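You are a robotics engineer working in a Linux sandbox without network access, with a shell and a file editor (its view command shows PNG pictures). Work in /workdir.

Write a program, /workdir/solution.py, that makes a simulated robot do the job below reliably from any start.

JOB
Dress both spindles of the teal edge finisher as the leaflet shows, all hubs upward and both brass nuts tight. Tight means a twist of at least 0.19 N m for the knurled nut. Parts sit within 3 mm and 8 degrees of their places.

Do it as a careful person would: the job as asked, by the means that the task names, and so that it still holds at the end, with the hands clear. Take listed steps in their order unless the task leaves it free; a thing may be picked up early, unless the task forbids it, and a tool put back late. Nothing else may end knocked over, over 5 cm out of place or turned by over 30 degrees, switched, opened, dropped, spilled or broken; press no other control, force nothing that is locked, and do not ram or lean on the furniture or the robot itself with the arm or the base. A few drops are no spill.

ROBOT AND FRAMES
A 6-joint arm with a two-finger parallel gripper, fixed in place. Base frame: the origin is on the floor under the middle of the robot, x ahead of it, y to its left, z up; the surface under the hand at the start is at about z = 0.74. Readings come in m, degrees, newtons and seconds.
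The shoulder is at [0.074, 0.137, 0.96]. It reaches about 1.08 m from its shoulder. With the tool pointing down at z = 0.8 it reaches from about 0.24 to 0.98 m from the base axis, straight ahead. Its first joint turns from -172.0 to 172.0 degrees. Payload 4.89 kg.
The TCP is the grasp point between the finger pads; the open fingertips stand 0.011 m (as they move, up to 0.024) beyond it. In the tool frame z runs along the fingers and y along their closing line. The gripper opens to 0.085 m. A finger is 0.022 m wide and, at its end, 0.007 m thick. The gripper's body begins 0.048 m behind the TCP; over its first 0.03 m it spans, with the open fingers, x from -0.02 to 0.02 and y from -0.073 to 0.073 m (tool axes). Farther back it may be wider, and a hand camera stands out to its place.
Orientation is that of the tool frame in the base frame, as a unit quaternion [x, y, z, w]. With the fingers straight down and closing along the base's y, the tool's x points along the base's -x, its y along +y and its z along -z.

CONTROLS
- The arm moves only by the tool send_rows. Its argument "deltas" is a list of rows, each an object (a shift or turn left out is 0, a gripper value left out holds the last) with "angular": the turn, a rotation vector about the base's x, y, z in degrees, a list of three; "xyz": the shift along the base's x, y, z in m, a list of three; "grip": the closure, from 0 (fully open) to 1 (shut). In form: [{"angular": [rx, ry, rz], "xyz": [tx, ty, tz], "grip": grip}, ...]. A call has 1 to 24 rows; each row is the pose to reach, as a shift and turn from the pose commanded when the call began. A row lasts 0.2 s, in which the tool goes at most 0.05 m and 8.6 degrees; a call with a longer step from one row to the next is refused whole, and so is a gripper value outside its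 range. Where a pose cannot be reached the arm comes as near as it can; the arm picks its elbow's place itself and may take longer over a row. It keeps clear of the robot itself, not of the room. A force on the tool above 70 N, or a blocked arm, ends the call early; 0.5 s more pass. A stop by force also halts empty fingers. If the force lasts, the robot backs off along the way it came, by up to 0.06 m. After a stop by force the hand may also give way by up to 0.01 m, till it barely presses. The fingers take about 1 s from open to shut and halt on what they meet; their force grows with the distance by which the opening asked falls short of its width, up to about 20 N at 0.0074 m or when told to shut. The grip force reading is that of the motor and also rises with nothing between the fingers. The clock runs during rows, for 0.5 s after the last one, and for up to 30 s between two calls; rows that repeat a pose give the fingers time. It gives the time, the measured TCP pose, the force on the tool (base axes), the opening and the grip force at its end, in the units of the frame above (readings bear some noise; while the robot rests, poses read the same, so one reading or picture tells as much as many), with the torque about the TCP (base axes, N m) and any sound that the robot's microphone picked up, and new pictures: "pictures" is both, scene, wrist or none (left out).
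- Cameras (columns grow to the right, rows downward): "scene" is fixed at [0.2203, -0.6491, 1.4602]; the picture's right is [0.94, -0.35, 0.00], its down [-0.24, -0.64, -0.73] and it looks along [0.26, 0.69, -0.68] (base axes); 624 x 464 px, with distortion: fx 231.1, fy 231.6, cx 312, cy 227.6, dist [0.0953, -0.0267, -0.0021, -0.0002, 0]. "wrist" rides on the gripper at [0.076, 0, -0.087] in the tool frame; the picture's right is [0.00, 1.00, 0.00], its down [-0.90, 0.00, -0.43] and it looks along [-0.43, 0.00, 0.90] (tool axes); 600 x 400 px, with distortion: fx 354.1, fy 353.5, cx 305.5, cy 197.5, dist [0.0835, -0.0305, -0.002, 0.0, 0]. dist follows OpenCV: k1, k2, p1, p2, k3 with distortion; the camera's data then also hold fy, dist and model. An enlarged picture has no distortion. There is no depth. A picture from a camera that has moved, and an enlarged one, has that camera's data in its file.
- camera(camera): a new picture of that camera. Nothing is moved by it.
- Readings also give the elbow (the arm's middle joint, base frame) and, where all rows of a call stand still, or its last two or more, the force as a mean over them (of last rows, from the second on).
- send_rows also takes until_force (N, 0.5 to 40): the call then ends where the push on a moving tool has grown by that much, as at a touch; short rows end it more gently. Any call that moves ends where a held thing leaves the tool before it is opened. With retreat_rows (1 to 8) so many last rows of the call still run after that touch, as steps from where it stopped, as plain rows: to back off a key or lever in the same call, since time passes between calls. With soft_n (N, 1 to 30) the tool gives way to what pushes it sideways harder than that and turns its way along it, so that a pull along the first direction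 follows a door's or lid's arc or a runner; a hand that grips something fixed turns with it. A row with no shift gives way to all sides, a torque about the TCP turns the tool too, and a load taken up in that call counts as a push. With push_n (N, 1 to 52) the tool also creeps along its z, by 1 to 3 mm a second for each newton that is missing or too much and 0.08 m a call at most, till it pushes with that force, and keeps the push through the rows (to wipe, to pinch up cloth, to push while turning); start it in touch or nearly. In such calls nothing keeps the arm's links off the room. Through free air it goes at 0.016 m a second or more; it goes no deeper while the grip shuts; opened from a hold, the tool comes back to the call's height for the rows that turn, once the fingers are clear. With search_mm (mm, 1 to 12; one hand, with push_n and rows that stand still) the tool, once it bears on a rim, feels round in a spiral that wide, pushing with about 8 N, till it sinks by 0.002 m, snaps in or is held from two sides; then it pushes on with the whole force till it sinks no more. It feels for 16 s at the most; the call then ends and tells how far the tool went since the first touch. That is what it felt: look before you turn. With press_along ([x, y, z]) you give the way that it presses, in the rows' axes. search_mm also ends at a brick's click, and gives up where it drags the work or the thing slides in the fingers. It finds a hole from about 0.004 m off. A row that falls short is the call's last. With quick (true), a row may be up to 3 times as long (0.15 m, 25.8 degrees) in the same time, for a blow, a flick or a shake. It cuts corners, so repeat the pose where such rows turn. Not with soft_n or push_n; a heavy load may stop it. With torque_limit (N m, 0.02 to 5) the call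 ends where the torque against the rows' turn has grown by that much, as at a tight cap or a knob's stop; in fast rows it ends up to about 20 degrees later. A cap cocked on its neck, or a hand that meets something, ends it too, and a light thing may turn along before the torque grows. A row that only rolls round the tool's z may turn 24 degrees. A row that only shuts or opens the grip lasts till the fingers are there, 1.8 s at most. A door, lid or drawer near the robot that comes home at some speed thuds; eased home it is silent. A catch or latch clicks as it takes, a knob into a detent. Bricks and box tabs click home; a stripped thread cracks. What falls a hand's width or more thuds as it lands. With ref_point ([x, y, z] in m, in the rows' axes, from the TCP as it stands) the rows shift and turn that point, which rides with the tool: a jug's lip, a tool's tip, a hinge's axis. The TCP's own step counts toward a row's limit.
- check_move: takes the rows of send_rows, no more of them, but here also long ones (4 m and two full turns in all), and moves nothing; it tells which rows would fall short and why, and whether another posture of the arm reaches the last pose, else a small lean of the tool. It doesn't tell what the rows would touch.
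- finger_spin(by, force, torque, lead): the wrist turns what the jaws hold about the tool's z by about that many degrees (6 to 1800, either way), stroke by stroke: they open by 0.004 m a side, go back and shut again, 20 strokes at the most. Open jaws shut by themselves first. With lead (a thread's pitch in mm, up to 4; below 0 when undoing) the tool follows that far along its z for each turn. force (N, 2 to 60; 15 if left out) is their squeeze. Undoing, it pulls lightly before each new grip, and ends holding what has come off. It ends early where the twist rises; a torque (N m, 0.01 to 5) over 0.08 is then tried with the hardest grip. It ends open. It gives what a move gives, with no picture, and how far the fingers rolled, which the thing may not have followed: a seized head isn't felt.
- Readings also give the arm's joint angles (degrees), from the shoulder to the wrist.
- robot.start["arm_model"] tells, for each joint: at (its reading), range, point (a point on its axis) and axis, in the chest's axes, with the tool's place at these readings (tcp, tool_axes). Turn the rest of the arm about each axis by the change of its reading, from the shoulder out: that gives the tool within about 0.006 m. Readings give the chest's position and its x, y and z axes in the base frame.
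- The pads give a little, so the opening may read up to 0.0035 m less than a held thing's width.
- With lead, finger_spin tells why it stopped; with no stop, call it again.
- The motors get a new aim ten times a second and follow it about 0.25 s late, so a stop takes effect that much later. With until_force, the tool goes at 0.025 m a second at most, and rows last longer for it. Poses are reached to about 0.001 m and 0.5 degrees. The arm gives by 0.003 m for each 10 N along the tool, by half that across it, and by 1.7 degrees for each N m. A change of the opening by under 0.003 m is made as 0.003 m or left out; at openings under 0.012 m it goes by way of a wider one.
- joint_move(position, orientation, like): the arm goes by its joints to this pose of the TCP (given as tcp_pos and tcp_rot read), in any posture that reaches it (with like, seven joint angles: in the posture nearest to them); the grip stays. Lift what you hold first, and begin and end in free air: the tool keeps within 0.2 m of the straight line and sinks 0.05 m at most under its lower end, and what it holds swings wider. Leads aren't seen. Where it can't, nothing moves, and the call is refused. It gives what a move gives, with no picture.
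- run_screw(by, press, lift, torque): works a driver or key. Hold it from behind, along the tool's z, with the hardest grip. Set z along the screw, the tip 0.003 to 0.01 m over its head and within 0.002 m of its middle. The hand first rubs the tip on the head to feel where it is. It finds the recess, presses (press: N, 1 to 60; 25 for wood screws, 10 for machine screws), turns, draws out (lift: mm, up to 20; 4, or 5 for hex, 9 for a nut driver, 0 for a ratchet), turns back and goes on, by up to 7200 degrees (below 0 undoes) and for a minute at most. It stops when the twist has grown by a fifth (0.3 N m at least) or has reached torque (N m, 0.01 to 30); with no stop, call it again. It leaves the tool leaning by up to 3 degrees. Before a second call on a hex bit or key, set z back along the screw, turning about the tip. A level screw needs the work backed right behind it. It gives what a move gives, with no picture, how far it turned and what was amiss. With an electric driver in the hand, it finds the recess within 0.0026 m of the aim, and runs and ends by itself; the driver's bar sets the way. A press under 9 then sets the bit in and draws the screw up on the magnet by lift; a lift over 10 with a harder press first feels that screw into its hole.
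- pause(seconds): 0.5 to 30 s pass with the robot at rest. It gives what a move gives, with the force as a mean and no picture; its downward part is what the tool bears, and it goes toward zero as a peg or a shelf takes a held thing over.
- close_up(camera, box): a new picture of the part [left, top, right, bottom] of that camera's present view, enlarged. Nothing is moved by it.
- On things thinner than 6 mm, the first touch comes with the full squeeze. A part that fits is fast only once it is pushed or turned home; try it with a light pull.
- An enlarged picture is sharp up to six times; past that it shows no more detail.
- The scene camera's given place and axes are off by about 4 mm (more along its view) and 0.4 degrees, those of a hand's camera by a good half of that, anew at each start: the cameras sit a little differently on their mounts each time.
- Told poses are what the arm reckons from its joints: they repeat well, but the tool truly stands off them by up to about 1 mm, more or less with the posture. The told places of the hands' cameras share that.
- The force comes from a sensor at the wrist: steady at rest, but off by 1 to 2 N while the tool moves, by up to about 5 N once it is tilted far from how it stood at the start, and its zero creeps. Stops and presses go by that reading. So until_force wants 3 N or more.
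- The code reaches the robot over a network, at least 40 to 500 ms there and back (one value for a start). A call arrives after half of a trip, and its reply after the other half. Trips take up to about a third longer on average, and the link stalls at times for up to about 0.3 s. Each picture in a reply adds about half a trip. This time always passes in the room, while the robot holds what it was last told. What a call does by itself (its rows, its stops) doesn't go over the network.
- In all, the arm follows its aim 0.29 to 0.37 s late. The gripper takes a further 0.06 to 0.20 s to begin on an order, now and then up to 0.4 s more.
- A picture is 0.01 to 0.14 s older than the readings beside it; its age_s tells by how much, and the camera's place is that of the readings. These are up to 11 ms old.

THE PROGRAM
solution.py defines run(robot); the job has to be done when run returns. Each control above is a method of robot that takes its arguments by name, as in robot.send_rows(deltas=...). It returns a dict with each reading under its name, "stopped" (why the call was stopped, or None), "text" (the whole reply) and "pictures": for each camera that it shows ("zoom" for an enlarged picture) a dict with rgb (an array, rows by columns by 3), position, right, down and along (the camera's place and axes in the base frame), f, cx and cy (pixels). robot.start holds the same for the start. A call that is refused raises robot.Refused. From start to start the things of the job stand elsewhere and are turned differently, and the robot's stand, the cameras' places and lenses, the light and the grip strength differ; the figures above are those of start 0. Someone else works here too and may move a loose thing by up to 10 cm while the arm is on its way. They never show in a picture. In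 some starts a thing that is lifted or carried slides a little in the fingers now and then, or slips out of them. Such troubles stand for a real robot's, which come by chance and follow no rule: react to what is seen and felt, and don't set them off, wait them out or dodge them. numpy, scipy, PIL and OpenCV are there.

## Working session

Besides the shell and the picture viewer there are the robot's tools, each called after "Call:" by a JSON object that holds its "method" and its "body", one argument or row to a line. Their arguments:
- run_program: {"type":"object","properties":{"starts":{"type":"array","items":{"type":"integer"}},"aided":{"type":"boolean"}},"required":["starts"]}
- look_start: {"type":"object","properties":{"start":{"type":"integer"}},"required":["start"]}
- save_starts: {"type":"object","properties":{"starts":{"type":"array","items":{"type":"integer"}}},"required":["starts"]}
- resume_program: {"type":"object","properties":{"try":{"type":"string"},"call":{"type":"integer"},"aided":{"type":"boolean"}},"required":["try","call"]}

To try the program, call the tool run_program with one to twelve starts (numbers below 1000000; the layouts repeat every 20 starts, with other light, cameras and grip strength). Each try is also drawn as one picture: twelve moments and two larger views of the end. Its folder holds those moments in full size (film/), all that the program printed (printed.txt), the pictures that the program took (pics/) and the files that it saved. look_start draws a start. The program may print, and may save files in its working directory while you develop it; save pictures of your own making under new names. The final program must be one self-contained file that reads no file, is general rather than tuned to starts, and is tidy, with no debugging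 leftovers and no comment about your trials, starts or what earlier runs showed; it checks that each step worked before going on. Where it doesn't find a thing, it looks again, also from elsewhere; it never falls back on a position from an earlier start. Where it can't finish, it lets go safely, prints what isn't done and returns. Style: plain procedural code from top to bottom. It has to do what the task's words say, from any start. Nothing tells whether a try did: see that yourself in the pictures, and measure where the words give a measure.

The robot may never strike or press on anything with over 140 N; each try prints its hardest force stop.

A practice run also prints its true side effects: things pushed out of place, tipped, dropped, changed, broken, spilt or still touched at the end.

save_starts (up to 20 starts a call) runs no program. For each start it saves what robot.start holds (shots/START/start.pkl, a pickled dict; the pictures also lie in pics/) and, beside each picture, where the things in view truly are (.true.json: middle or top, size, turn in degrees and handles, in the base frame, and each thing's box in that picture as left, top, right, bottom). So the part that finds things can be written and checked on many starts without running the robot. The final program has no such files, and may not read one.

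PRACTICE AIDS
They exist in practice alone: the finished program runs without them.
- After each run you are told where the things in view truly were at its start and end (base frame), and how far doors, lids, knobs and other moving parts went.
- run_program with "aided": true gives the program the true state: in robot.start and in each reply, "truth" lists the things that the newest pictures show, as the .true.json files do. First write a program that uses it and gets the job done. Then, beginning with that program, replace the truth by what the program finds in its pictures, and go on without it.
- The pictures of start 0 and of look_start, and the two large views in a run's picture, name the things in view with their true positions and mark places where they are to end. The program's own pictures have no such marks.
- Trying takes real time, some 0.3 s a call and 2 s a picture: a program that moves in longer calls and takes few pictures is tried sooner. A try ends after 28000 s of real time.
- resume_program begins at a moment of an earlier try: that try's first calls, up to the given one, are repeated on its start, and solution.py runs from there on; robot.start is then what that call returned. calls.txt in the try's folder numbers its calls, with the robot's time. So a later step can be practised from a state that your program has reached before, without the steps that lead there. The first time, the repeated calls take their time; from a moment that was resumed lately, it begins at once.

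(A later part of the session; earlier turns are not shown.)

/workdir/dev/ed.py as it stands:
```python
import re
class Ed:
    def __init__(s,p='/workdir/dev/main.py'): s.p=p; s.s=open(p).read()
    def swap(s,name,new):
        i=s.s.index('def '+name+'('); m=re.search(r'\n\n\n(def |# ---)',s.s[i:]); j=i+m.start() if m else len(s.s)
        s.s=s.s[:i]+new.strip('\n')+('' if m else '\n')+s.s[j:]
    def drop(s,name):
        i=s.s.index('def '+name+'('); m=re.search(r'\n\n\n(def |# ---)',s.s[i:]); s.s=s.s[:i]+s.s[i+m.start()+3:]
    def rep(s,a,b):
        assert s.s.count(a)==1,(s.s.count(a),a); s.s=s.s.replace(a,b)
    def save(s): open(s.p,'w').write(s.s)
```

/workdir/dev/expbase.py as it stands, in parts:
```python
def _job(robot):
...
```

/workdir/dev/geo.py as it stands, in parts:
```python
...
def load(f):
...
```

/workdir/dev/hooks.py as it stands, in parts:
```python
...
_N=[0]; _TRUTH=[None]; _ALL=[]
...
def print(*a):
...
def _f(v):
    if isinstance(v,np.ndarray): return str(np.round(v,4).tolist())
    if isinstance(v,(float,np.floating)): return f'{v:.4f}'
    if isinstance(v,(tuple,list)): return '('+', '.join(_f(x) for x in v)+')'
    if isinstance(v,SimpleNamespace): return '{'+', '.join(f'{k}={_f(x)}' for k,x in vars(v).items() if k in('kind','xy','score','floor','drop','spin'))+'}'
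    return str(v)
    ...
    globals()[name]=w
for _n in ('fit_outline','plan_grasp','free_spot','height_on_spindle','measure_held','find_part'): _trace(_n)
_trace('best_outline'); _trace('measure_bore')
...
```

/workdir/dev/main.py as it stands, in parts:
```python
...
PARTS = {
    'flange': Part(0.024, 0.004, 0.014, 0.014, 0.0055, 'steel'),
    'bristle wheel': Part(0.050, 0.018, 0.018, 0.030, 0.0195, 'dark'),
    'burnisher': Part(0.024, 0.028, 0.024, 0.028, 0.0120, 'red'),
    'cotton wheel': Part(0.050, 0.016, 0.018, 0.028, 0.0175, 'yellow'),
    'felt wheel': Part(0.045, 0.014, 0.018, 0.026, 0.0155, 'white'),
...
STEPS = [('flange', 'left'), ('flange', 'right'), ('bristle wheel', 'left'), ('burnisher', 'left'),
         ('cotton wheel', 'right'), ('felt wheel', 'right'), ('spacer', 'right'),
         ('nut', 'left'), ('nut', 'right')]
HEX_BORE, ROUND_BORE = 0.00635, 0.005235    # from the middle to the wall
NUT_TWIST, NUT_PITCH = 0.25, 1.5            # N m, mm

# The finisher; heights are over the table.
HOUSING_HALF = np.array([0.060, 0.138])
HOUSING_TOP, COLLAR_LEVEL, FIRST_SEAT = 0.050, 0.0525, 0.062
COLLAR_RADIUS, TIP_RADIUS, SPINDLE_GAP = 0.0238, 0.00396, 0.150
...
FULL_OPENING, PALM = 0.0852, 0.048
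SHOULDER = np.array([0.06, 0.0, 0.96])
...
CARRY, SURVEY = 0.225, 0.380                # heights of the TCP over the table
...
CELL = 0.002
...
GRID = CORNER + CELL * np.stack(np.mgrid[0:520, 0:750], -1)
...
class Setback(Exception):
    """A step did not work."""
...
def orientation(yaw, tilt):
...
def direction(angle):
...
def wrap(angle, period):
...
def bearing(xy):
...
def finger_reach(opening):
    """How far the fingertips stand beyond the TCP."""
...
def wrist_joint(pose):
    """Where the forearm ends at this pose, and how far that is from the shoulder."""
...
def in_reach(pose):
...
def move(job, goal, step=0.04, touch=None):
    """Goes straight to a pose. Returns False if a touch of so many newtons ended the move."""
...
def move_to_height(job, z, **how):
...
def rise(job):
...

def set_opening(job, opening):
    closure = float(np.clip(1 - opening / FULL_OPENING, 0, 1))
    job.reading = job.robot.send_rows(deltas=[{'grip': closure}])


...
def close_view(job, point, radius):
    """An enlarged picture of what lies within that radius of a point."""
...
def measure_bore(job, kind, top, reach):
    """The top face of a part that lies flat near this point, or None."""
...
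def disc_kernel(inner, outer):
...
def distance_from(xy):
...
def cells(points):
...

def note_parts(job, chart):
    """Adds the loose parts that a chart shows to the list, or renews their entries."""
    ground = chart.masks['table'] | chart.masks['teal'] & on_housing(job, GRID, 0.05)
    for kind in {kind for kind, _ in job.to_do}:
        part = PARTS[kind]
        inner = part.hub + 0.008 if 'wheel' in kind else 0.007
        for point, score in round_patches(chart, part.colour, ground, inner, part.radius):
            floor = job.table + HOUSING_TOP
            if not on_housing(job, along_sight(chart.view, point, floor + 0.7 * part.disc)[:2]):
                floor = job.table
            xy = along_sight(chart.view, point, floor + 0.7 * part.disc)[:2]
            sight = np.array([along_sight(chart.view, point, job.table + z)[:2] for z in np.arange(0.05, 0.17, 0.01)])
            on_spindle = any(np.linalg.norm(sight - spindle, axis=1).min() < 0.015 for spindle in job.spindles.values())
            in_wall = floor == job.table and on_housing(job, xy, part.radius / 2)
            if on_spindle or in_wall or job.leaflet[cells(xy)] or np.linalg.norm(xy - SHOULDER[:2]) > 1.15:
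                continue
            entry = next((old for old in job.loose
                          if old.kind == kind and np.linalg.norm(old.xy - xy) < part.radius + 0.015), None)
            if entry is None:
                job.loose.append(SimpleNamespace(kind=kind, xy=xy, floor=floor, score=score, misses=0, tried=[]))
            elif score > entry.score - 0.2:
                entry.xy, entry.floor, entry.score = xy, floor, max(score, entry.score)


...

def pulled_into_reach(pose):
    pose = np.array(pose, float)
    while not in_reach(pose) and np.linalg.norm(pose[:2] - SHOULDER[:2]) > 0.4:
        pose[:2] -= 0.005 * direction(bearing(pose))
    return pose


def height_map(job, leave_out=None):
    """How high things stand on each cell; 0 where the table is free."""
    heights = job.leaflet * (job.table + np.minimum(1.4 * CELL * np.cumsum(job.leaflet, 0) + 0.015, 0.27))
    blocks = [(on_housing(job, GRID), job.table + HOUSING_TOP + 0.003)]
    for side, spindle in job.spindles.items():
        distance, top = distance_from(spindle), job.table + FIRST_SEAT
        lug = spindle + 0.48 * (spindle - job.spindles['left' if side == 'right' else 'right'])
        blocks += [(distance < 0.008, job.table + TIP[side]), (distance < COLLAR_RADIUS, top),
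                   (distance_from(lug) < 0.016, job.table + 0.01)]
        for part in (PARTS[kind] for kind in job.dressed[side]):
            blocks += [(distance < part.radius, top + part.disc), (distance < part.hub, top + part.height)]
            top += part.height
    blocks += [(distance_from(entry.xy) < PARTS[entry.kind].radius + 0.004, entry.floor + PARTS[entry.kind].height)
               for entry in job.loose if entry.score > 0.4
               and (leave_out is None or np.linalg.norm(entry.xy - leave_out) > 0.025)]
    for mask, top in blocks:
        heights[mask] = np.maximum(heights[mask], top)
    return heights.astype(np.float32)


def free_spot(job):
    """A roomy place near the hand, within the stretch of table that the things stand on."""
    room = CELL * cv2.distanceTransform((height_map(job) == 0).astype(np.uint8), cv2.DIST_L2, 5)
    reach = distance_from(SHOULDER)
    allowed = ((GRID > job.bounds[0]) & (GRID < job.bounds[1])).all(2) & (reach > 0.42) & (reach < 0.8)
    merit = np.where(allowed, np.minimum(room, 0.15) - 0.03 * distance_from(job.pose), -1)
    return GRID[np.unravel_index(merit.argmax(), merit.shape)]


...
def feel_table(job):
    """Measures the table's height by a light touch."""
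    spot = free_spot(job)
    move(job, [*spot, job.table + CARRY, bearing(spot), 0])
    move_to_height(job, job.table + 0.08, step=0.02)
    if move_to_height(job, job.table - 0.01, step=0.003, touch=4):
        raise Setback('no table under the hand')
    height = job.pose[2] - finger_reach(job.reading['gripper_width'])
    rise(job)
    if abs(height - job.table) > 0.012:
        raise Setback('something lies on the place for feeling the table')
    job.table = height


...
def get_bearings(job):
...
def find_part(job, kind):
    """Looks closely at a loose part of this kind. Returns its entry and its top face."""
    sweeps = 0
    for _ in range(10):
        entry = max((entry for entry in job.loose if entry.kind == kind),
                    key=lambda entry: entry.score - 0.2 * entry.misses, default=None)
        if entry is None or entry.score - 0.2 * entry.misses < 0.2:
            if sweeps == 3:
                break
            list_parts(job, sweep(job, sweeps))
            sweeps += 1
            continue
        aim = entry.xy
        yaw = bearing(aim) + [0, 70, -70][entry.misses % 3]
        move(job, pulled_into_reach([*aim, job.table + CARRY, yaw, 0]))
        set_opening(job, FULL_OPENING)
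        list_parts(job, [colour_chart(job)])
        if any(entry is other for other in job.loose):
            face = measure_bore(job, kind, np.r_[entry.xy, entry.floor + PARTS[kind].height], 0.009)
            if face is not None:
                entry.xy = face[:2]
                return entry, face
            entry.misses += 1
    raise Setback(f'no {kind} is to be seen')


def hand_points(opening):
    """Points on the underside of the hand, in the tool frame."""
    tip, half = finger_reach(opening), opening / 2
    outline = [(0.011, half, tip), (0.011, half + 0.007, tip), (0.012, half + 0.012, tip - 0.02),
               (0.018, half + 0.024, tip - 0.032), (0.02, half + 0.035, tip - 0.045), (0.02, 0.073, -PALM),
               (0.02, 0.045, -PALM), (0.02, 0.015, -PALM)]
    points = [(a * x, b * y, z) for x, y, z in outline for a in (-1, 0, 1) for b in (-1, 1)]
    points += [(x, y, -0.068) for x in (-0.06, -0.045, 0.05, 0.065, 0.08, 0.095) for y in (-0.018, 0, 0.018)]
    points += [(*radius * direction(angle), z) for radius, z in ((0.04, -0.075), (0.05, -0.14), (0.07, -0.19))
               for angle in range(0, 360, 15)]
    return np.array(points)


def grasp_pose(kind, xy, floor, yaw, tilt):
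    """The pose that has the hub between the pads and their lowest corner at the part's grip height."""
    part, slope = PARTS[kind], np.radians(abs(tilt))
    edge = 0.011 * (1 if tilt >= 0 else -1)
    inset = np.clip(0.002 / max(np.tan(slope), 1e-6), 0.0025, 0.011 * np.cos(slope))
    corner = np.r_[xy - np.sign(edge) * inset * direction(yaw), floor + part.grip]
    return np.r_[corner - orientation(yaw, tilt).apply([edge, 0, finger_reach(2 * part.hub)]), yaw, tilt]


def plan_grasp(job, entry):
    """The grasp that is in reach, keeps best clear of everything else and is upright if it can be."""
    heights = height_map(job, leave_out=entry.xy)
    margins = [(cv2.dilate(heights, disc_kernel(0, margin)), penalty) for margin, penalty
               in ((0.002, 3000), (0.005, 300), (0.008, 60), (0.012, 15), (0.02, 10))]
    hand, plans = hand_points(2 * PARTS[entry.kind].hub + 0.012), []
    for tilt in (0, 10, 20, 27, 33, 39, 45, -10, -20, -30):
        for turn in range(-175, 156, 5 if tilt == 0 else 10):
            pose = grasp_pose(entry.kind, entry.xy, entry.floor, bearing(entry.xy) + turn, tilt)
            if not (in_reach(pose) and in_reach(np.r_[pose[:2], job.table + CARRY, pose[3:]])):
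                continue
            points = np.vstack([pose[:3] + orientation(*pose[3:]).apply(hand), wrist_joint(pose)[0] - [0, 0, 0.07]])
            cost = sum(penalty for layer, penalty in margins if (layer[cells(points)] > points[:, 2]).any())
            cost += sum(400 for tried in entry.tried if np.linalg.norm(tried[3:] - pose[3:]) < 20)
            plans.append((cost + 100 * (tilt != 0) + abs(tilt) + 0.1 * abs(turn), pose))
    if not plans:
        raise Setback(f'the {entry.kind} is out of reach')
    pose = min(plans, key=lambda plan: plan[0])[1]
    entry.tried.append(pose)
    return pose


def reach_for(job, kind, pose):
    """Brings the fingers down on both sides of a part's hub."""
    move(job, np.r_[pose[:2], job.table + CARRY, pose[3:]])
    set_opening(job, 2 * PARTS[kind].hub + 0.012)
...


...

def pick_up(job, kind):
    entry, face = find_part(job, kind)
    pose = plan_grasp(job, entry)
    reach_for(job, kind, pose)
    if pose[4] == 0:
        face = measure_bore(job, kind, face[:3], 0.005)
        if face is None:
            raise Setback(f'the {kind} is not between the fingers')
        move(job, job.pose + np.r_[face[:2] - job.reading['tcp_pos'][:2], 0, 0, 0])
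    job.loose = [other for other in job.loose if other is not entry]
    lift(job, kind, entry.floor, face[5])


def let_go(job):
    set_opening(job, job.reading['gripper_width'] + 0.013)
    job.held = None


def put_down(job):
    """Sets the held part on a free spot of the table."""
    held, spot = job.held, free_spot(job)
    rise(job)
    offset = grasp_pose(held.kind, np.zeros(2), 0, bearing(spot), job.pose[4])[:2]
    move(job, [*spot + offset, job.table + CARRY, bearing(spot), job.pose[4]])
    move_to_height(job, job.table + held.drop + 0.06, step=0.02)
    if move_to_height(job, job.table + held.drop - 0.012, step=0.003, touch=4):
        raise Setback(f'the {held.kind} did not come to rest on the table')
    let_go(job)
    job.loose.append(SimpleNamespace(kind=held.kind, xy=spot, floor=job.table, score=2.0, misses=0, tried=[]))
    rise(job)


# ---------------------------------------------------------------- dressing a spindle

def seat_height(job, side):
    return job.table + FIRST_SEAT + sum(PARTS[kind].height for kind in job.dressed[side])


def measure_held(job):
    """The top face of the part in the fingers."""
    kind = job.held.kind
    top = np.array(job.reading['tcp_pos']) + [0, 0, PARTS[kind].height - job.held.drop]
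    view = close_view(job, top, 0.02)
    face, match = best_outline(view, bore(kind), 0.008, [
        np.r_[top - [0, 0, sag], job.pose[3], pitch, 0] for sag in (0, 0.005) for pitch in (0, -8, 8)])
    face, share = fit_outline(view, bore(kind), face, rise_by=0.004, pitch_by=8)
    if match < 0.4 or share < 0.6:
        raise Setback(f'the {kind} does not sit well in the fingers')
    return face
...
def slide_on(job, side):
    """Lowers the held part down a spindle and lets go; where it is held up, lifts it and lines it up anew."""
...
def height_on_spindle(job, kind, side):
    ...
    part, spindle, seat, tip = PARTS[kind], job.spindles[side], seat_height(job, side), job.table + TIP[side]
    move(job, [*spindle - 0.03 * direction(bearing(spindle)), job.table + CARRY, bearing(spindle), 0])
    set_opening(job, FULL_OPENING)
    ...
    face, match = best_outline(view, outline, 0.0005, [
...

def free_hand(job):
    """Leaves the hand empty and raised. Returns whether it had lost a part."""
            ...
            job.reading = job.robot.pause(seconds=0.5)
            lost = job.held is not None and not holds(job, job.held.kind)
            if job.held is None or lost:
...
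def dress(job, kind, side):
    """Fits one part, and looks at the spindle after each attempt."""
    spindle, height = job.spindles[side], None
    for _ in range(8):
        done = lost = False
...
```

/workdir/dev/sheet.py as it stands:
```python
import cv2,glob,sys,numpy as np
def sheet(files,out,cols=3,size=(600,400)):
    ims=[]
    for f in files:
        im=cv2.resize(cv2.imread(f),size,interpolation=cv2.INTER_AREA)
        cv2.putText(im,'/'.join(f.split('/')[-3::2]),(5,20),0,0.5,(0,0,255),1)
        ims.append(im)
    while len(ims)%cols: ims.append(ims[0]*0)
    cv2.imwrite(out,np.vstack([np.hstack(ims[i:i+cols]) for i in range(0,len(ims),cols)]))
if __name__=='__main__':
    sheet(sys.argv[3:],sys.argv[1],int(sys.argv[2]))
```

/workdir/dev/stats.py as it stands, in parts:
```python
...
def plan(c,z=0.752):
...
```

```bash
cd /workdir; awk '/===== nut right/{f=1} f' runs/017_start207/log.txt | grep -v "truth\|fit_outline\|best_outline" | cut -c1-220 | head -24; ls runs/017_start211/ | head -30; awk '/===== nut/{f=1} f' runs/017_start211/log.txt | grep "truth\|measure_bore\|Trying" | cut -c1-200 | head -30
```

```text
===== nut right t 764.3 call 283
  [285] t=767.9 p=[0.9071, -0.0793, 0.9641] F=[-0.4, -0.3, 0.0] T=[0.0, -0.06, -0.01] w=0.0849 g=0.1  
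  [287] measure_bore (nut) -> [0.9091, -0.0795, 0.7556, 0.0, 0.0, 0.0]
  [287] find_part (nut) -> ({kind=nut, xy=[0.9091, -0.0795], floor=0.7396, score=0.8415}, [0.9091, -0.0795, 0.7556, 0.0, 0.0, 0.0])
  [287] plan_grasp () -> [0.9091, -0.0795, 0.7662, -5.3455, 0.0]
  [289] t=772.1 p=[0.9093, -0.0796, 0.9642] F=[0.1, -0.2, 0.2] T=[-0.01, 0.03, -0.01] w=0.0459 g=0.1  
  [290] t=777.8 p=[0.9093, -0.0793, 0.8456] F=[-0.1, -0.2, 0.6] T=[0.02, -0.01, 0.0] w=0.0459 g=0.1  
  [291] t=782.0 p=[0.9091, -0.0796, 0.7733] F=[0.3, -0.1, 1.2] T=[-0.01, 0.12, 0.01] w=0.0459 g=0.0 stopped in row 17: TOUCH 
Trying again: the hand met something on its way to the nut
  [293] t=784.8 p=[0.9091, -0.0796, 0.7737] F=[0.2, -0.3, 0.4] T=[0.01, 0.06, 0.0] w=0.0588 g=0.1  
  [296] t=791.0 p=[0.788, -0.1197, 0.9652] F=[0.1, -0.1, -0.2] T=[0.0, 0.03, 0.01] w=0.0849 g=0.0  
  [297] height_on_spindle (nut, right) -> None
  [299] t=794.4 p=[0.909, -0.0795, 0.9651] F=[-0.5, -0.8, -0.2] T=[0.09, -0.05, 0.0] w=0.0849 g=0.1  
  [301] measure_bore (nut) -> [0.9091, -0.0794, 0.7556, 0.0, 0.0, 0.0]
  [301] find_part (nut) -> ({kind=nut, xy=[0.9091, -0.0794], floor=0.7396, score=0.8415}, [0.9091, -0.0794, 0.7556, 0.0, 0.0, 0.0])
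  [301] plan_grasp () -> [0.9091, -0.0794, 0.7662, -5.3392, 0.0]
  [303] t=798.6 p=[0.909, -0.0795, 0.965] F=[-0.1, -0.8, -0.1] T=[0.08, 0.0, 0.01] w=0.0459 g=0.1  
  [304] t=804.3 p=[0.9092, -0.0792, 0.846] F=[0.3, 0.1, 0.7] T=[-0.05, 0.06, 0.01] w=0.0459 g=0.1  
  [305] t=808.5 p=[0.9093, -0.0795, 0.7731] F=[0.1, 0.7, 1.5] T=[-0.12, 0.05, -0.02] w=0.0459 g=0.0 stopped in row 17: TOUCH 
Trying again: the hand met something on its way to the nut
  [307] t=811.2 p=[0.9094, -0.0796, 0.7735] F=[0.0, 0.5, 1.2] T=[-0.12, 0.03, 0.01] w=0.0588 g=0.1  
  [310] t=817.6 p=[0.7878, -0.1198, 0.9648] F=[0.7, 0.3, 0.1] T=[-0.06, 0.12, -0.02] w=0.0849 g=0.0  
  [311] height_on_spindle (nut, right) -> None
  [313] t=821.1 p=[0.9092, -0.0795, 0.9649] F=[0.1, -0.7, 0.4] T=[0.05, 0.01, -0.02] w=0.0849 g=0.2  
calls.txt
film
film.png
job.pkl
job_103.pkl
job_162.pkl
job_184.pkl
job_221.pkl
job_243.pkl
job_265.pkl
job_42.pkl
job_64.pkl
log.txt
pics
printed.txt
solution.py
  [269] truth [('steel flange', [0.817, -0.175, 0.809], 90.0, 0), ('bristle wheel', [0.817, -0.025, 0.831], -150.0, 0), ('grooved burnisher', [0.817, -0.026, 0.86], 90.0, 0), ('steel flange', [0.817, 
  [269] measure_bore (nut) -> [0.7204, -0.1854, 0.7551, 0.0, 0.0, 0.0]
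Trying again: stopped in row 6: the held thing left the tool; the commanded pose is now the measured one
  [281] truth [('steel flange', [0.817, -0.175, 0.809], 90.0, 0), ('bristle wheel', [0.817, -0.025, 0.831], -150.0, 0), ('grooved burnisher', [0.817, -0.026, 0.86], 90.0, 0), ('steel flange', [0.817, 
  [305] truth [('steel flange', [0.817, -0.175, 0.809], 90.0, 0), ('bristle wheel', [0.817, -0.025, 0.831], -150.0, 0), ('grooved burnisher', [0.817, -0.026, 0.86], 90.0, 0), ('steel flange', [0.817, 
  [305] measure_bore (nut) -> [0.717, -0.1321, 0.7551, 0.0, 0.0, 0.0]
  [310] truth [('steel flange', [0.817, -0.175, 0.809], 90.0, 0), ('bristle wheel', [0.817, -0.025, 0.831], -150.0, 0), ('grooved burnisher', [0.817, -0.026, 0.86], 90.0, 0), ('steel flange', [0.817, 
  [310] measure_bore (nut) -> None
Trying again: the nut is not between the fingers
  [316] truth [('steel flange', [0.817, -0.175, 0.809], 90.0, 0), ('bristle wheel', [0.817, -0.025, 0.831], -150.0, 0), ('grooved burnisher', [0.817, -0.026, 0.86], 90.0, 0), ('steel flange', [0.817, 
  [320] truth [('steel flange', [0.817, -0.175, 0.809], 90.0, 0), ('bristle wheel', [0.817, -0.025, 0.831], -150.0, 0), ('grooved burnisher', [0.817, -0.026, 0.86], 90.0, 0), ('steel flange', [0.817, 
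  [320] measure_bore (nut) -> [0.7168, -0.1323, 0.7551, 0.0, 0.0, 0.0]
  [325] truth [('steel flange', [0.817, -0.175, 0.809], 90.0, 0), ('bristle wheel', [0.817, -0.025, 0.831], -150.0, 0), ('grooved burnisher', [0.817, -0.026, 0.86], 90.0, 0), ('steel flange', [0.817, 
  [325] measure_bore (nut) -> None
Trying again: the nut is not between the fingers
  [331] truth [('steel flange', [0.817, -0.175, 0.809], 90.0, 0), ('bristle wheel', [0.817, -0.025, 0.831], -150.0, 0), ('grooved burnisher', [0.817, -0.026, 0.86], 90.0, 0), ('steel flange', [0.817, 
  [335] truth [('steel flange', [0.817, -0.175, 0.809], 90.0, 0), ('bristle wheel', [0.817, -0.025, 0.831], -150.0, 0), ('grooved burnisher', [0.817, -0.026, 0.86], 90.0, 0), ('steel flange', [0.817, 
  [335] measure_bore (nut) -> [0.7172, -0.1322, 0.7551, 0.0, 0.0, 0.0]
  [340] truth [('steel flange', [0.817, -0.175, 0.809], 90.0, 0), ('bristle wheel', [0.817, -0.025, 0.831], -150.0, 0), ('grooved burnisher', [0.817, -0.026, 0.86], 90.0, 0), ('steel flange', [0.817, 
  [340] measure_bore (nut) -> [0.717, -0.1323, 0.7551, 0.0, 0.0, 0.0]
  [345] truth [('steel flange', [0.817, -0.175, 0.809], 90.0, 0), ('bristle wheel', [0.817, -0.025, 0.831], -150.0, 0), ('grooved burnisher', [0.817, -0.026, 0.86], 90.0, 0), ('steel flange', [0.817, 
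  [350] truth [('steel flange', [0.817, -0.175, 0.809], 90.0, 0), ('bristle wheel', [0.817, -0.025, 0.831], -150.0, 0), ('grooved burnisher', [0.817, -0.026, 0.86], 90.0, 0), ('steel flange', [0.817, 
  [355] truth [('steel flange', [0.817, -0.175, 0.809], 90.0, 0), ('bristle wheel', [0.817, -0.025, 0.831], -150.0, 0), ('grooved burnisher', [0.817, -0.026, 0.86], 90.0, 0), ('steel flange', [0.817, 
  [357] truth [('steel flange', [0.817, -0.175, 0.809], 90.0, 0), ('bristle wheel', [0.817, -0.025, 0.831], -150.0, 0), ('grooved burnisher', [0.817, -0.026, 0.86], 90.0, 0), ('steel flange', [0.817, 
  [362] truth [('steel flange', [0.817, -0.175, 0.809], 90.0, 0), ('bristle wheel', [0.817, -0.025, 0.831], -150.0, 0), ('grooved burnisher', [0.817, -0.026, 0.86], 90.0, 0), ('steel flange', [0.817, 
  [367] truth [('steel flange', [0.817, -0.175, 0.809], 90.0, 0), ('bristle wheel', [0.817, -0.025, 0.831], -150.0, 0), ('grooved burnisher', [0.817, -0.026, 0.86], 90.0, 0), ('steel flange', [0.817, 
  [372] truth [('steel flange', [0.817, -0.175, 0.809], 90.0, 0), ('bristle wheel', [0.817, -0.025, 0.831], -150.0, 0), ('grooved burnisher', [0.817, -0.026, 0.86], 90.0, 0), ('steel flange', [0.817, 
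  [377] truth [('steel flange', [0.817, -0.175, 0.809], 90.0, 0), ('bristle wheel', [0.817, -0.025, 0.831], -150.0, 0), ('grooved burnisher', [0.817, -0.026, 0.86], 90.0, 0), ('steel flange', [0.817, 
  [379] truth [('steel flange', [0.817, -0.175, 0.809], 90.0, 0), ('bristle wheel', [0.817, -0.025, 0.831], -150.0, 0), ('grooved burnisher', [0.817, -0.026, 0.86], 90.0, 0), ('steel flange', [0.817, 
Trying again: the nut does not go on the spindle
```

View /workdir/runs/020_start7/pics/034_zoom.png

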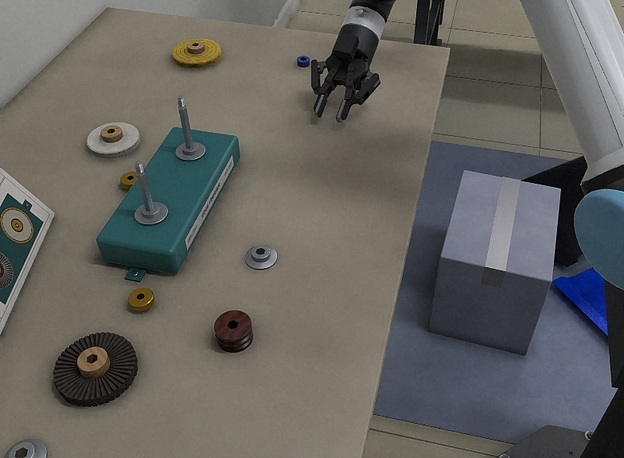

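```bash
cd /workdir; cp dev/main.py dev/main_v2.py; cat > /tmp/e1.py <<'E'
import sys; sys.path.insert(0,'/workdir/dev')
from ed import Ed
e=Ed()
e.rep("""NUT_TWIST, NUT_PITCH = 0.25, 1.5            # N m, mm
""","""NUT_TWIST, NUT_PITCH = 0.25, 1.5            # N m, mm

# For each way that a part may lie, the hand's tilts that right it: taken at one, it is set down at the other.
RIGHTING = {'upright': {0: 0}, 'on its side': {-45: 45, 45: -45}, 'upside down': {-62: 56}}
""")
e.rep("""def set_opening(job, opening):""","""def pulled_into_reach(pose):
    pose = np.array(pose, float)
    while not in_reach(pose) and np.linalg.norm(pose[:2] - SHOULDER[:2]) > 0.4:
        pose[:2] -= 0.005 * direction(bearing(pose))
    return pose


def overhead(job, pose):
    return np.r_[pose[:2], job.table + CARRY, pose[3:]]


def travel(job, pose):
    \"\"\"Goes over a pose at carrying height; with the hand upright where the direct way is out of reach.\"\"\"
    goal = overhead(job, pose)
    if not all(in_reach(waypoint) for waypoint in np.linspace(job.pose, goal, 12)[1:-1]):
        for end in (job.pose, goal):
            move(job, pulled_into_reach([*end[:4], 0]))
    move(job, goal)


def set_opening(job, opening):""")
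s=e.s; i=s.rindex('def pulled_into_reach('); j=s.index('def height_map(')
e.s=s[:i]+s[j:]
e.swap('holds','''
def holds(job, part):
    return -0.004 < job.reading['gripper_width'] - 2 * part.hub < 0.002 and job.reading['grasp_force'] > 5
''')
e.rep("""def note_parts(job, chart):""","""def loose_part(kind, xy, floor, score):
    return SimpleNamespace(kind=kind, xy=xy, floor=floor, score=score, lie='upright', axis=0, misses=0, tried=[])


def note_parts(job, chart):""")
e.rep("job.loose.append(SimpleNamespace(kind=kind, xy=xy, floor=floor, score=score, misses=0, tried=[]))","job.loose.append(loose_part(kind, xy, floor, score))")
e.swap('hand_points','''
def hand_points(opening):
    """Points on the underside of the fingers, the camera and the wrist, in the tool frame."""
    tip, half = finger_reach(opening), opening / 2
    outline = [(0.011, half, tip), (0.011, half + 0.007, tip), (0.012, half + 0.012, tip - 0.02),
               (0.018, half + 0.024, tip - 0.032), (0.02, half + 0.035, tip - 0.045), (0.02, 0.073, -PALM),
               (0.02, 0.045, -PALM), (0.02, 0.015, -PALM)]
    points = [(a * x, b * y, z) for x, y, z in outline for a in (-1, 0, 1) for b in (-1, 1)]
    points += [(x, y, -0.08) for x in (-0.06, -0.045, 0.05, 0.065, 0.08, 0.092) for y in (-0.018, 0, 0.018)]
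    points += [(*np.interp(back, [0.075, 0.14, 0.19], [0.04, 0.05, 0.07]) * direction(angle), -back)
               for back in np.arange(0.075, 0.32, 0.02) for angle in range(0, 360, 15)]
    return np.array(points)


def best_pose(job, options, part, leave_out=None):
    """Of (cost, pose) pairs, the one that is in reach and costs least once nearness to other things is added."""
    heights = height_map(job, leave_out)
    margins = [(cv2.dilate(heights, disc_kernel(0, margin)), penalty) for margin, penalty
               in ((0.002, 3000), (0.005, 300), (0.008, 60), (0.012, 15), (0.02, 10))]
    hand, plans = hand_points(2 * part.hub + 0.012), []
    forearm = np.array([[*radius * direction(angle), -0.065] for radius in (0.025, 0.06) for angle in range(0, 360, 30)])
    for cost, pose in options:
        joint = wrist_joint(pose)[0]
        if in_reach(pose) and in_reach(overhead(job, pose)) and joint[2] > job.table + 0.09:
            points = np.vstack([pose[:3] + orientation(*pose[3:]).apply(hand), joint + forearm])
            under = cells(points)
            plans.append((cost + sum(penalty for layer, penalty in margins if (layer[under] > points[:, 2]).any()), pose))
    return min(plans, key=lambda plan: plan[0], default=(np.inf, None))


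def as_it_lies(entry):
    """The part with its place for gripping; one that is not upright is taken across its whole width."""
    part = PARTS[entry.kind]
    if entry.lie == 'upright':
        return part
    return part._replace(hub=part.radius, grip=max(part.radius - 0.012, 0.002) if entry.lie == 'on its side' else 0.002)
''')
e.swap('grasp_pose','''
def grasp_pose(part, xy, floor, yaw, tilt):
    """The pose that has the hub between the pads and their lowest corner at the part's grip height."""
    edge = 1 if tilt >= 0 else -1
    inset = np.interp(abs(tilt), [10, 20, 39, 45, 62], [0.011, 0.0055, 0.0025, 0.0025, -0.004])
    corner = np.r_[xy - edge * inset * direction(yaw), floor + part.grip]
    return np.r_[corner - orientation(yaw, tilt).apply([0.011 * edge, 0, finger_reach(2 * part.hub)]), yaw, tilt]
''')
e.swap('plan_grasp','''
def plan_grasp(job, entry):
    """The best grasp of a loose part and its cost; a grasp that only serves to shift the part costs more."""
    part, ahead, options = as_it_lies(entry), bearing(entry.xy), []
    for tilt in {*RIGHTING[entry.lie], 0, 10, 20, 27, 33, 39, 45, -10, -20, -30}:
        turns = np.arange(-175, 156, 5 if tilt == 0 else 10)
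        if entry.lie == 'on its side':
            turns = wrap(entry.axis - ahead + np.array([0, 180]), 360)
        for turn in turns[(turns >= -175 + 0.6 * abs(tilt)) & (turns <= 155 - 0.6 * abs(tilt))]:
            pose = grasp_pose(part, entry.xy, entry.floor, ahead + turn, tilt)
            cost = 0.1 * abs(turn) + (0 if tilt in RIGHTING[entry.lie] else 100 + abs(tilt))
            options.append((cost + sum(400 for tried in entry.tried if np.linalg.norm(tried[3:] - pose[3:]) < 20), pose))
    return best_pose(job, options, part, leave_out=entry.xy)
''')
e.swap('reach_for','''
def reach_for(job, part, pose):
    """Brings the fingers down on both sides of a part's hub."""
    travel(job, pose)
    set_opening(job, 2 * part.hub + 0.012)
    move(job, pose, step=0.005, touch=5)
    if job.pose[2] - pose[2] > min(part.height - part.grip - 0.005, 0.008):
        raise Setback('the hand met something on its way down')
''')
e.swap('lift','''
def lift(job, kind, part, floor, spin, rest_tilt=0):
    """Closes the fingers on a part whose underside is at that height, and raises it."""
    set_opening(job, 0)
    if not holds(job, part):
        raise Setback(f'the fingers did not close on the {kind}')
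    job.held = SimpleNamespace(kind=kind, part=part, drop=job.reading['tcp_pos'][2] - floor,
                               spin=spin - job.pose[3], rest_tilt=rest_tilt)
    job.loose = [entry for entry in job.loose if np.linalg.norm(entry.xy - job.pose[:2]) > 0.03]
    rise(job)
''')
e.swap('pick_up','''
def pick_up(job, kind):
    """Takes a loose part. Returns whether it is held upright, ready for a spindle."""
    entry, face = find_part(job, kind)
    part, (_, pose) = as_it_lies(entry), plan_grasp(job, entry)
    if pose is None:
        raise Setback(f'the {kind} is out of reach')
    entry.tried.append(pose)
    reach_for(job, part, pose)
    ready = entry.lie == 'upright' and pose[4] == 0
    if ready:
        face = measure_bore(job, kind, face[:3], 0.005)
        if face is None:
            raise Setback(f'the {kind} is not between the fingers')
        move(job, job.pose + np.r_[face[:2] - job.reading['tcp_pos'][:2], 0, 0, 0])
    job.loose = [other for other in job.loose if other is not entry]
    lift(job, kind, part, entry.floor, face[5], RIGHTING[entry.lie].get(pose[4], pose[4]))
    return ready
''')
e.swap('put_down','''
def put_down(job):
    """Sets the held part on a free spot of the table."""
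    held = job.held
    rise(job)
    _, pose = best_pose(job, [
        (10 * rank + 0.1 * abs(turn), grasp_pose(held.part, spot, job.table, bearing(spot) + turn, held.rest_tilt))
        for rank, spot in enumerate(free_spots(job)) for turn in range(-120, 121, 30)], held.part)
    if pose is None:
        raise Setback(f'there is no room for the {held.kind}')
    travel(job, pose)
    move_to_height(job, pose[2] + 0.06, step=0.02)
    if move_to_height(job, pose[2] - held.part.grip - 0.012, step=0.003, touch=4):
        raise Setback(f'the {held.kind} did not come to rest on the table')
    let_go(job)
    job.loose.append(loose_part(held.kind, pose[:2], job.table, score=2.0))
    rise(job)


def make_room(job, kind, side):
    """Moves the loose parts aside that the hand could no longer get at with this part on that spindle."""
    later = SimpleNamespace(**{**vars(job), 'dressed': {**job.dressed, side: [*job.dressed[side], kind]}})
    for entry in list(job.loose):
        needed = any(entry.kind == wanted for wanted, _ in job.to_do[1:])
        if (needed and entry.score > 0.6 and np.linalg.norm(entry.xy - job.spindles[side]) < 0.2
                and plan_grasp(later, entry)[0] > 200 > plan_grasp(job, entry)[0]):
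            entry.score += 2
            pick_up(job, entry.kind)
            put_down(job)
''')
e.swap('free_spot','''
def free_spots(job):
    """Some roomy places, the best first, within the stretch of table that the things stand on."""
    room = CELL * cv2.distanceTransform((height_map(job) == 0).astype(np.uint8), cv2.DIST_L2, 5)
    reach = distance_from(SHOULDER)
    allowed = ((GRID > job.bounds[0]) & (GRID < job.bounds[1])).all(2) & (reach > 0.42) & (reach < 0.8)
    merit = np.where(allowed, np.minimum(room, 0.15) - 0.03 * distance_from(job.pose) - 0.1 * reach, -1)
    spots = []
    while not spots or len(spots) < 5 and merit.max() > 0:
        spots.append(GRID[np.unravel_index(merit.argmax(), merit.shape)])
        merit[distance_from(spots[-1]) < 0.08] = -1
    return spots
''')
e.rep("    spot = free_spot(job)\n","    spot = free_spots(job)[0]\n")
e.rep("        move(job, pulled_into_reach([*aim, job.table + CARRY, yaw, 0]))","        travel(job, pulled_into_reach([*aim, job.table + CARRY, yaw, 0]))")
e.rep("    move(job, [*spindle - 0.03 * direction(bearing(spindle)), job.table + CARRY, bearing(spindle), 0])","    travel(job, [*spindle - 0.03 * direction(bearing(spindle)), tip, bearing(spindle), 0])")
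e.rep("not holds(job, job.held.kind)","not holds(job, job.held.part)")
e.rep("""                pick_up(job, kind)
                while job.pose[4] != 0:
                    put_down(job)
                    pick_up(job, kind)
                slide_on(job, side)
            else:
                reach_for(job, kind, grasp_pose(kind, spindle, height, bearing(spindle), 0))
                if kind != 'nut':
                    lift(job, kind, height, job.facing)
""","""                make_room(job, kind, side)
                take_upright(job, kind)
                slide_on(job, side)
            else:
                reach_for(job, part, grasp_pose(part, spindle, height, bearing(spindle), 0))
                if kind != 'nut':
                    lift(job, kind, part, height, job.facing)
""")
e.rep("    spindle, height = job.spindles[side], None\n","    part, spindle, height = PARTS[kind], job.spindles[side], None\n")
e.rep("""def make_room(job, kind, side):""","""def take_upright(job, kind):
    \"\"\"Shifts and rights a part until it can be taken from straight above.\"\"\"
    for _ in range(6):
        if pick_up(job, kind):
            return
        put_down(job)
    raise Setback(f'the {kind} cannot be taken upright')


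def make_room(job, kind, side):""")
e.save()
E
python3 /tmp/e1.py; sed -i "s/'free_spot'/'free_spots'/; s/if k in('kind','xy','score','floor','drop','spin')/if k in('kind','xy','score','floor','drop','spin','lie','axis')/" dev/hooks.py
cat > dev/t9.py <<'E'
import sys,glob,pickle,time; sys.path.insert(0,'dev')
import main
from main import *
def layouts():
    J=pickle.load(open('dev/layouts.pkl','rb'))
    for j in J.values():
        j.loose=[loose_part(e.kind,e.xy,e.floor,1.0) for e in j.loose]
        P=[*j.spindles.values(),*(e.xy for e in j.loose)]; j.bounds=np.min(P,0),np.max(P,0); j.pose=np.r_[j.spindles['left'],1,0,0]
    return J
if __name__=='__main__':
    for n,job in layouts().items():
        out=[]; t=time.time()
        for kind,side in STEPS:
            later = SimpleNamespace(**{**vars(job), 'dressed': {**job.dressed, side: [*job.dressed[side], kind]}})
            for e in job.loose:
                if np.linalg.norm(e.xy-job.spindles[side])<0.2 and any(e.kind==k for k,_ in job.to_do[1:]) and plan_grasp(later,e)[0]>200>plan_grasp(job,e)[0]: out.append(f'[room {e.kind} before {kind} {plan_grasp(job,e)[0]:.0f}]')
            (c,p),e=min([(plan_grasp(job,e),e) for e in job.loose if e.kind==kind],key=lambda r:r[0][0])
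            if c>30: out.append(f'{kind.split()[0]}:{c:.0f}(turn {p[3]-bearing(e.xy):.0f},tilt {p[4]:.0f})')
            job.loose=[o for o in job.loose if o is not e]; job.dressed[side].append(kind); job.to_do.pop(0)
        print(n,job.spindles['left'].round(2),*out,f'{time.time()-t:.1f}s')
E
python3 dev/t9.py
```

```text
0 [0.72 0.13] 3.9s
1 [ 0.62 -0.07] cotton:120(turn -5,tilt 20) 2.5s
2 [0.72 0.08] 3.9s
3 [0.77 0.02] 4.0s
4 [0.72 0.07] cotton:110(turn -5,tilt 10) 3.5s
5 [0.77 0.08] 2.6s
6 [ 0.76 -0.07] flange:120(turn -5,tilt 20) 2.7s
7 [0.82 0.02] cotton:134(turn -5,tilt 33) [room nut before felt wheel 10] felt:122(turn 15,tilt 20) nut:3385(turn 0,tilt 0) 4.7s
8 [ 0.82 -0.03] flange:134(turn -5,tilt 33) cotton:120(turn -5,tilt 20) 4.0s
9 [ 0.72 -0.08] felt:120(turn -5,tilt 20) 3.9s
10 [0.72 0.07] 3.3s
11 [ 0.82 -0.02] flange:110(turn -5,tilt 10) cotton:120(turn -5,tilt 20) nut:122(turn 15,tilt 10) nut:126(turn -155,tilt -10) 4.6s
12 [0.77 0.07] cotton:110(turn -5,tilt 10) 3.3s
13 [0.71 0.08] 5.4s
14 [0.76 0.03] felt:110(turn -5,tilt 10) 4.3s
15 [0.77 0.07] 4.4s
16 [0.76 0.03] spacer:94(turn 95,tilt 0) 3.7s
17 [0.77 0.07] cotton:120(turn -5,tilt 20) 3.7s
18 [0.66 0.08] 3.3s
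19 [ 0.82 -0.03] flange:112(turn 15,tilt 10) [room nut before felt wheel 152] nut:3496(turn -5,tilt 10) 4.6s
```

```bash
cd /workdir; cat > dev/exp8.py <<'E'

NAME={'steel flange':'flange','grooved burnisher':'burnisher','knurled nut':'nut'}
def _look(job,kind,xy,tag):
    t=None
    for turn in (0,70):
        travel(job,pulled_into_reach([*xy,job.table+CARRY,bearing(xy)+turn,0])); set_opening(job,FULL_OPENING)
        T=job.robot.camera(camera='wrist')['truth']
        t=min((t for t in T if NAME.get(t['name'],t['name'])==kind),key=lambda t:np.linalg.norm(xy-t['centre'][:2]))
        xy=np.array(t['centre'][:2])
        close_view(job,np.r_[xy,job.table+PARTS[kind].height],PARTS[kind].radius+0.014)
        _VIEWS.append((_N[0],kind,tag,t,job.table,job.camera_error))
    _b.print(_N[0],kind,tag,t['centre'],'yaw',t['yaw'],'tilt',t['tilt'])
    return xy,t
_VIEWS=[]
def _handle(job,kind,xy,lie,axis,part=None,rest=None):
    job.loose=[o for o in job.loose if np.linalg.norm(o.xy-xy)>0.05]
    e=loose_part(kind,xy,job.table,1); e.lie=lie; e.axis=axis
    c,pose=plan_grasp(job,e); P=as_it_lies(e)
    if part is not None: P=part; pose=grasp_pose(P,xy,job.table,*pose[3:])
    reach_for(job,P,pose); lift(job,kind,P,job.table,0,RIGHTING[lie].get(pose[4],pose[4]) if rest is None else rest)
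    put_down(job)
    _b.print('   took',round(c),'turn',round(pose[3]-bearing(xy)),pose[4],'put',job.pose[:2].round(2),round(job.pose[3]-bearing(job.pose)),round(job.pose[4]))
    return job.pose[:2].copy(),job.pose[3]
def _exp(robot):
    job=_job(robot); get_bearings(job)
    for kind in ('nut','flange','burnisher','spacer'):
        try:
            take_upright(job,kind); put_down(job)
            xy,t=_look(job,kind,job.pose[:2],'upright')
            xy,yaw=_handle(job,kind,xy,'upside down',0,part=PARTS[kind]._replace(grip=0.0055 if kind=='flange' else 0.002))
            xy,t=_look(job,kind,xy,'flipped')
            if kind in('nut','flange'):
                xy,yaw=_handle(job,kind,xy,'upside down',0)
                xy,t=_look(job,kind,xy,'flipped back')
            if kind!='flange':
                xy,yaw=_handle(job,kind,xy,'upside down',0,rest=28)
                xy,t=_look(job,kind,xy,f'side {yaw:.0f}')
                xy,yaw=_handle(job,kind,xy,'on its side',yaw)
                xy,t=_look(job,kind,xy,'righted')
        except Setback as s:
            _b.print(_N[0],'setback',kind,s); free_hand(job)
    _pickle.dump(_VIEWS,open('views.pkl','wb'))
E
cat dev/main.py dev/hooks.py dev/expbase.py dev/exp8.py > solution.py
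```

```text
(no output)
```

Call:
{"method": "run_program", "body": {
  "starts": [210],
  "aided": true
}}

```text
start 210: the program ran to its end; ended at 547 s after 252 calls; force stops 0; side effects: none; picture: runs/022_start210/film.png
truly, at the start (base frame, m): steel flange middle [0.589, 0.324, 0.747], turned 151.0 degrees; bristle wheel middle [0.58, 0.1, 0.755], turned -97.0 degrees; grooved burnisher middle [0.665, 0.454, 0.754], turned -37.0 degrees; steel flange middle [0.598, -0.122, 0.747], turned 172.0 degrees; cotton wheel middle [0.695, -0.485, 0.754], turned -92.0 degrees; felt wheel middle [0.687, -0.295, 0.753], turned -97.0 degrees; spacer middle [0.57, -0.324, 0.746], turned 101.0 degrees; knurled nut middle [0.531, 0.219, 0.748], turned 48.0 degrees; knurled nut middle [0.583, -0.013, 0.748], turned -164.0 degrees
truly, at the end (base frame, m): steel flange middle [0.528, 0.369, 0.747], turned -156.0 degrees; bristle wheel middle [0.58, 0.1, 0.755], turned -97.0 degrees; grooved burnisher middle [0.689, 0.28, 0.764], turned -153.0 degrees; steel flange middle [0.598, -0.122, 0.747], turned 172.0 degrees; cotton wheel middle [0.695, -0.485, 0.754], turned -92.0 degrees; felt wheel middle [0.687, -0.295, 0.753], turned -97.0 degrees; spacer middle [0.53, -0.386, 0.746], turned 31.0 degrees; knurled nut middle [0.459, 0.251, 0.748], turned 41.0 degrees; knurled nut middle [0.583, -0.013, 0.748], turned -164.0 degrees
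51 setback nut the nut is not between the fingers
79 flange upright [0.531, 0.368, 0.747] yaw 158.0 tilt 0
   took 0 turn -5 -62.0 put [0.52 0.37] -61 56
98 flange flipped [0.544, 0.367, 0.747] yaw 17.0 tilt 180
   took 2 turn 25 -62.0 put [0.52 0.37] -61 56
117 flange flipped back [0.528, 0.369, 0.747] yaw -156.0 tilt 0
142 burnisher upright [0.679, 0.301, 0.754] yaw -48.0 tilt 0
   took 6 turn 55 -62.0 put [0.67 0.31] -91 56
162 burnisher flipped [0.689, 0.28, 0.764] yaw -153.0 tilt 90
167 setback burnisher the fingers did not close on the burnisher
195 spacer upright [0.53, -0.388, 0.746] yaw 94.0 tilt 0
   took 0 turn -5 -62.0 put [ 0.52 -0.39] 31 56
214 spacer flipped [0.517, -0.386, 0.746] yaw 34.0 tilt 180
   took 0 turn -5 -62.0 put [ 0.53 -0.38] 0 28
233 spacer side -40 [0.538, -0.396, 0.753] yaw 50.0 tilt 90
   took 0 turn 0 45.0 put [ 0.54 -0.4 ] 0 -45
252 spacer righted [0.53, -0.386, 0.746] yaw 31.0 tilt 180
```

```bash
cd /workdir; python3 dev/sheet.py /tmp/s.png 3 $(python3 dev/pics.py 022_start210 79 98 117 142 162 195 214 233 252); sed -i "s/for kind in ('nut','flange','burnisher','spacer'):/for kind in KINDS:/; s/^_VIEWS=\[\]/_VIEWS=[]; KINDS=('nut','nut','nut')/" dev/exp8.py; cat dev/main.py dev/hooks.py dev/expbase.py dev/exp8.py > solution.py; cat dev/pics.py
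```

```text
import glob,sys
def files(d):
    calls=[l.split() for l in open(d+'/calls.txt')]
    out={}
    for name,suffix in (('close_up','zoom'),('camera','wrist')):
        fs=sorted((f for f in glob.glob(f'{d}/pics/*_{suffix}.png') if not f.endswith('000_wrist.png')),key=lambda f:int(f.split('/')[-1].split('_')[0]))
        ns=[int(c[0]) for c in calls if c[-1]==name]
        out.update(zip(ns[len(ns)-len(fs):],fs))
    return out
if __name__=='__main__':
    F=files(glob.glob('runs/'+sys.argv[1]+'*')[0] if not sys.argv[1].startswith('runs') else sys.argv[1]); print(*[F[int(n)] for n in sys.argv[2:]])
```

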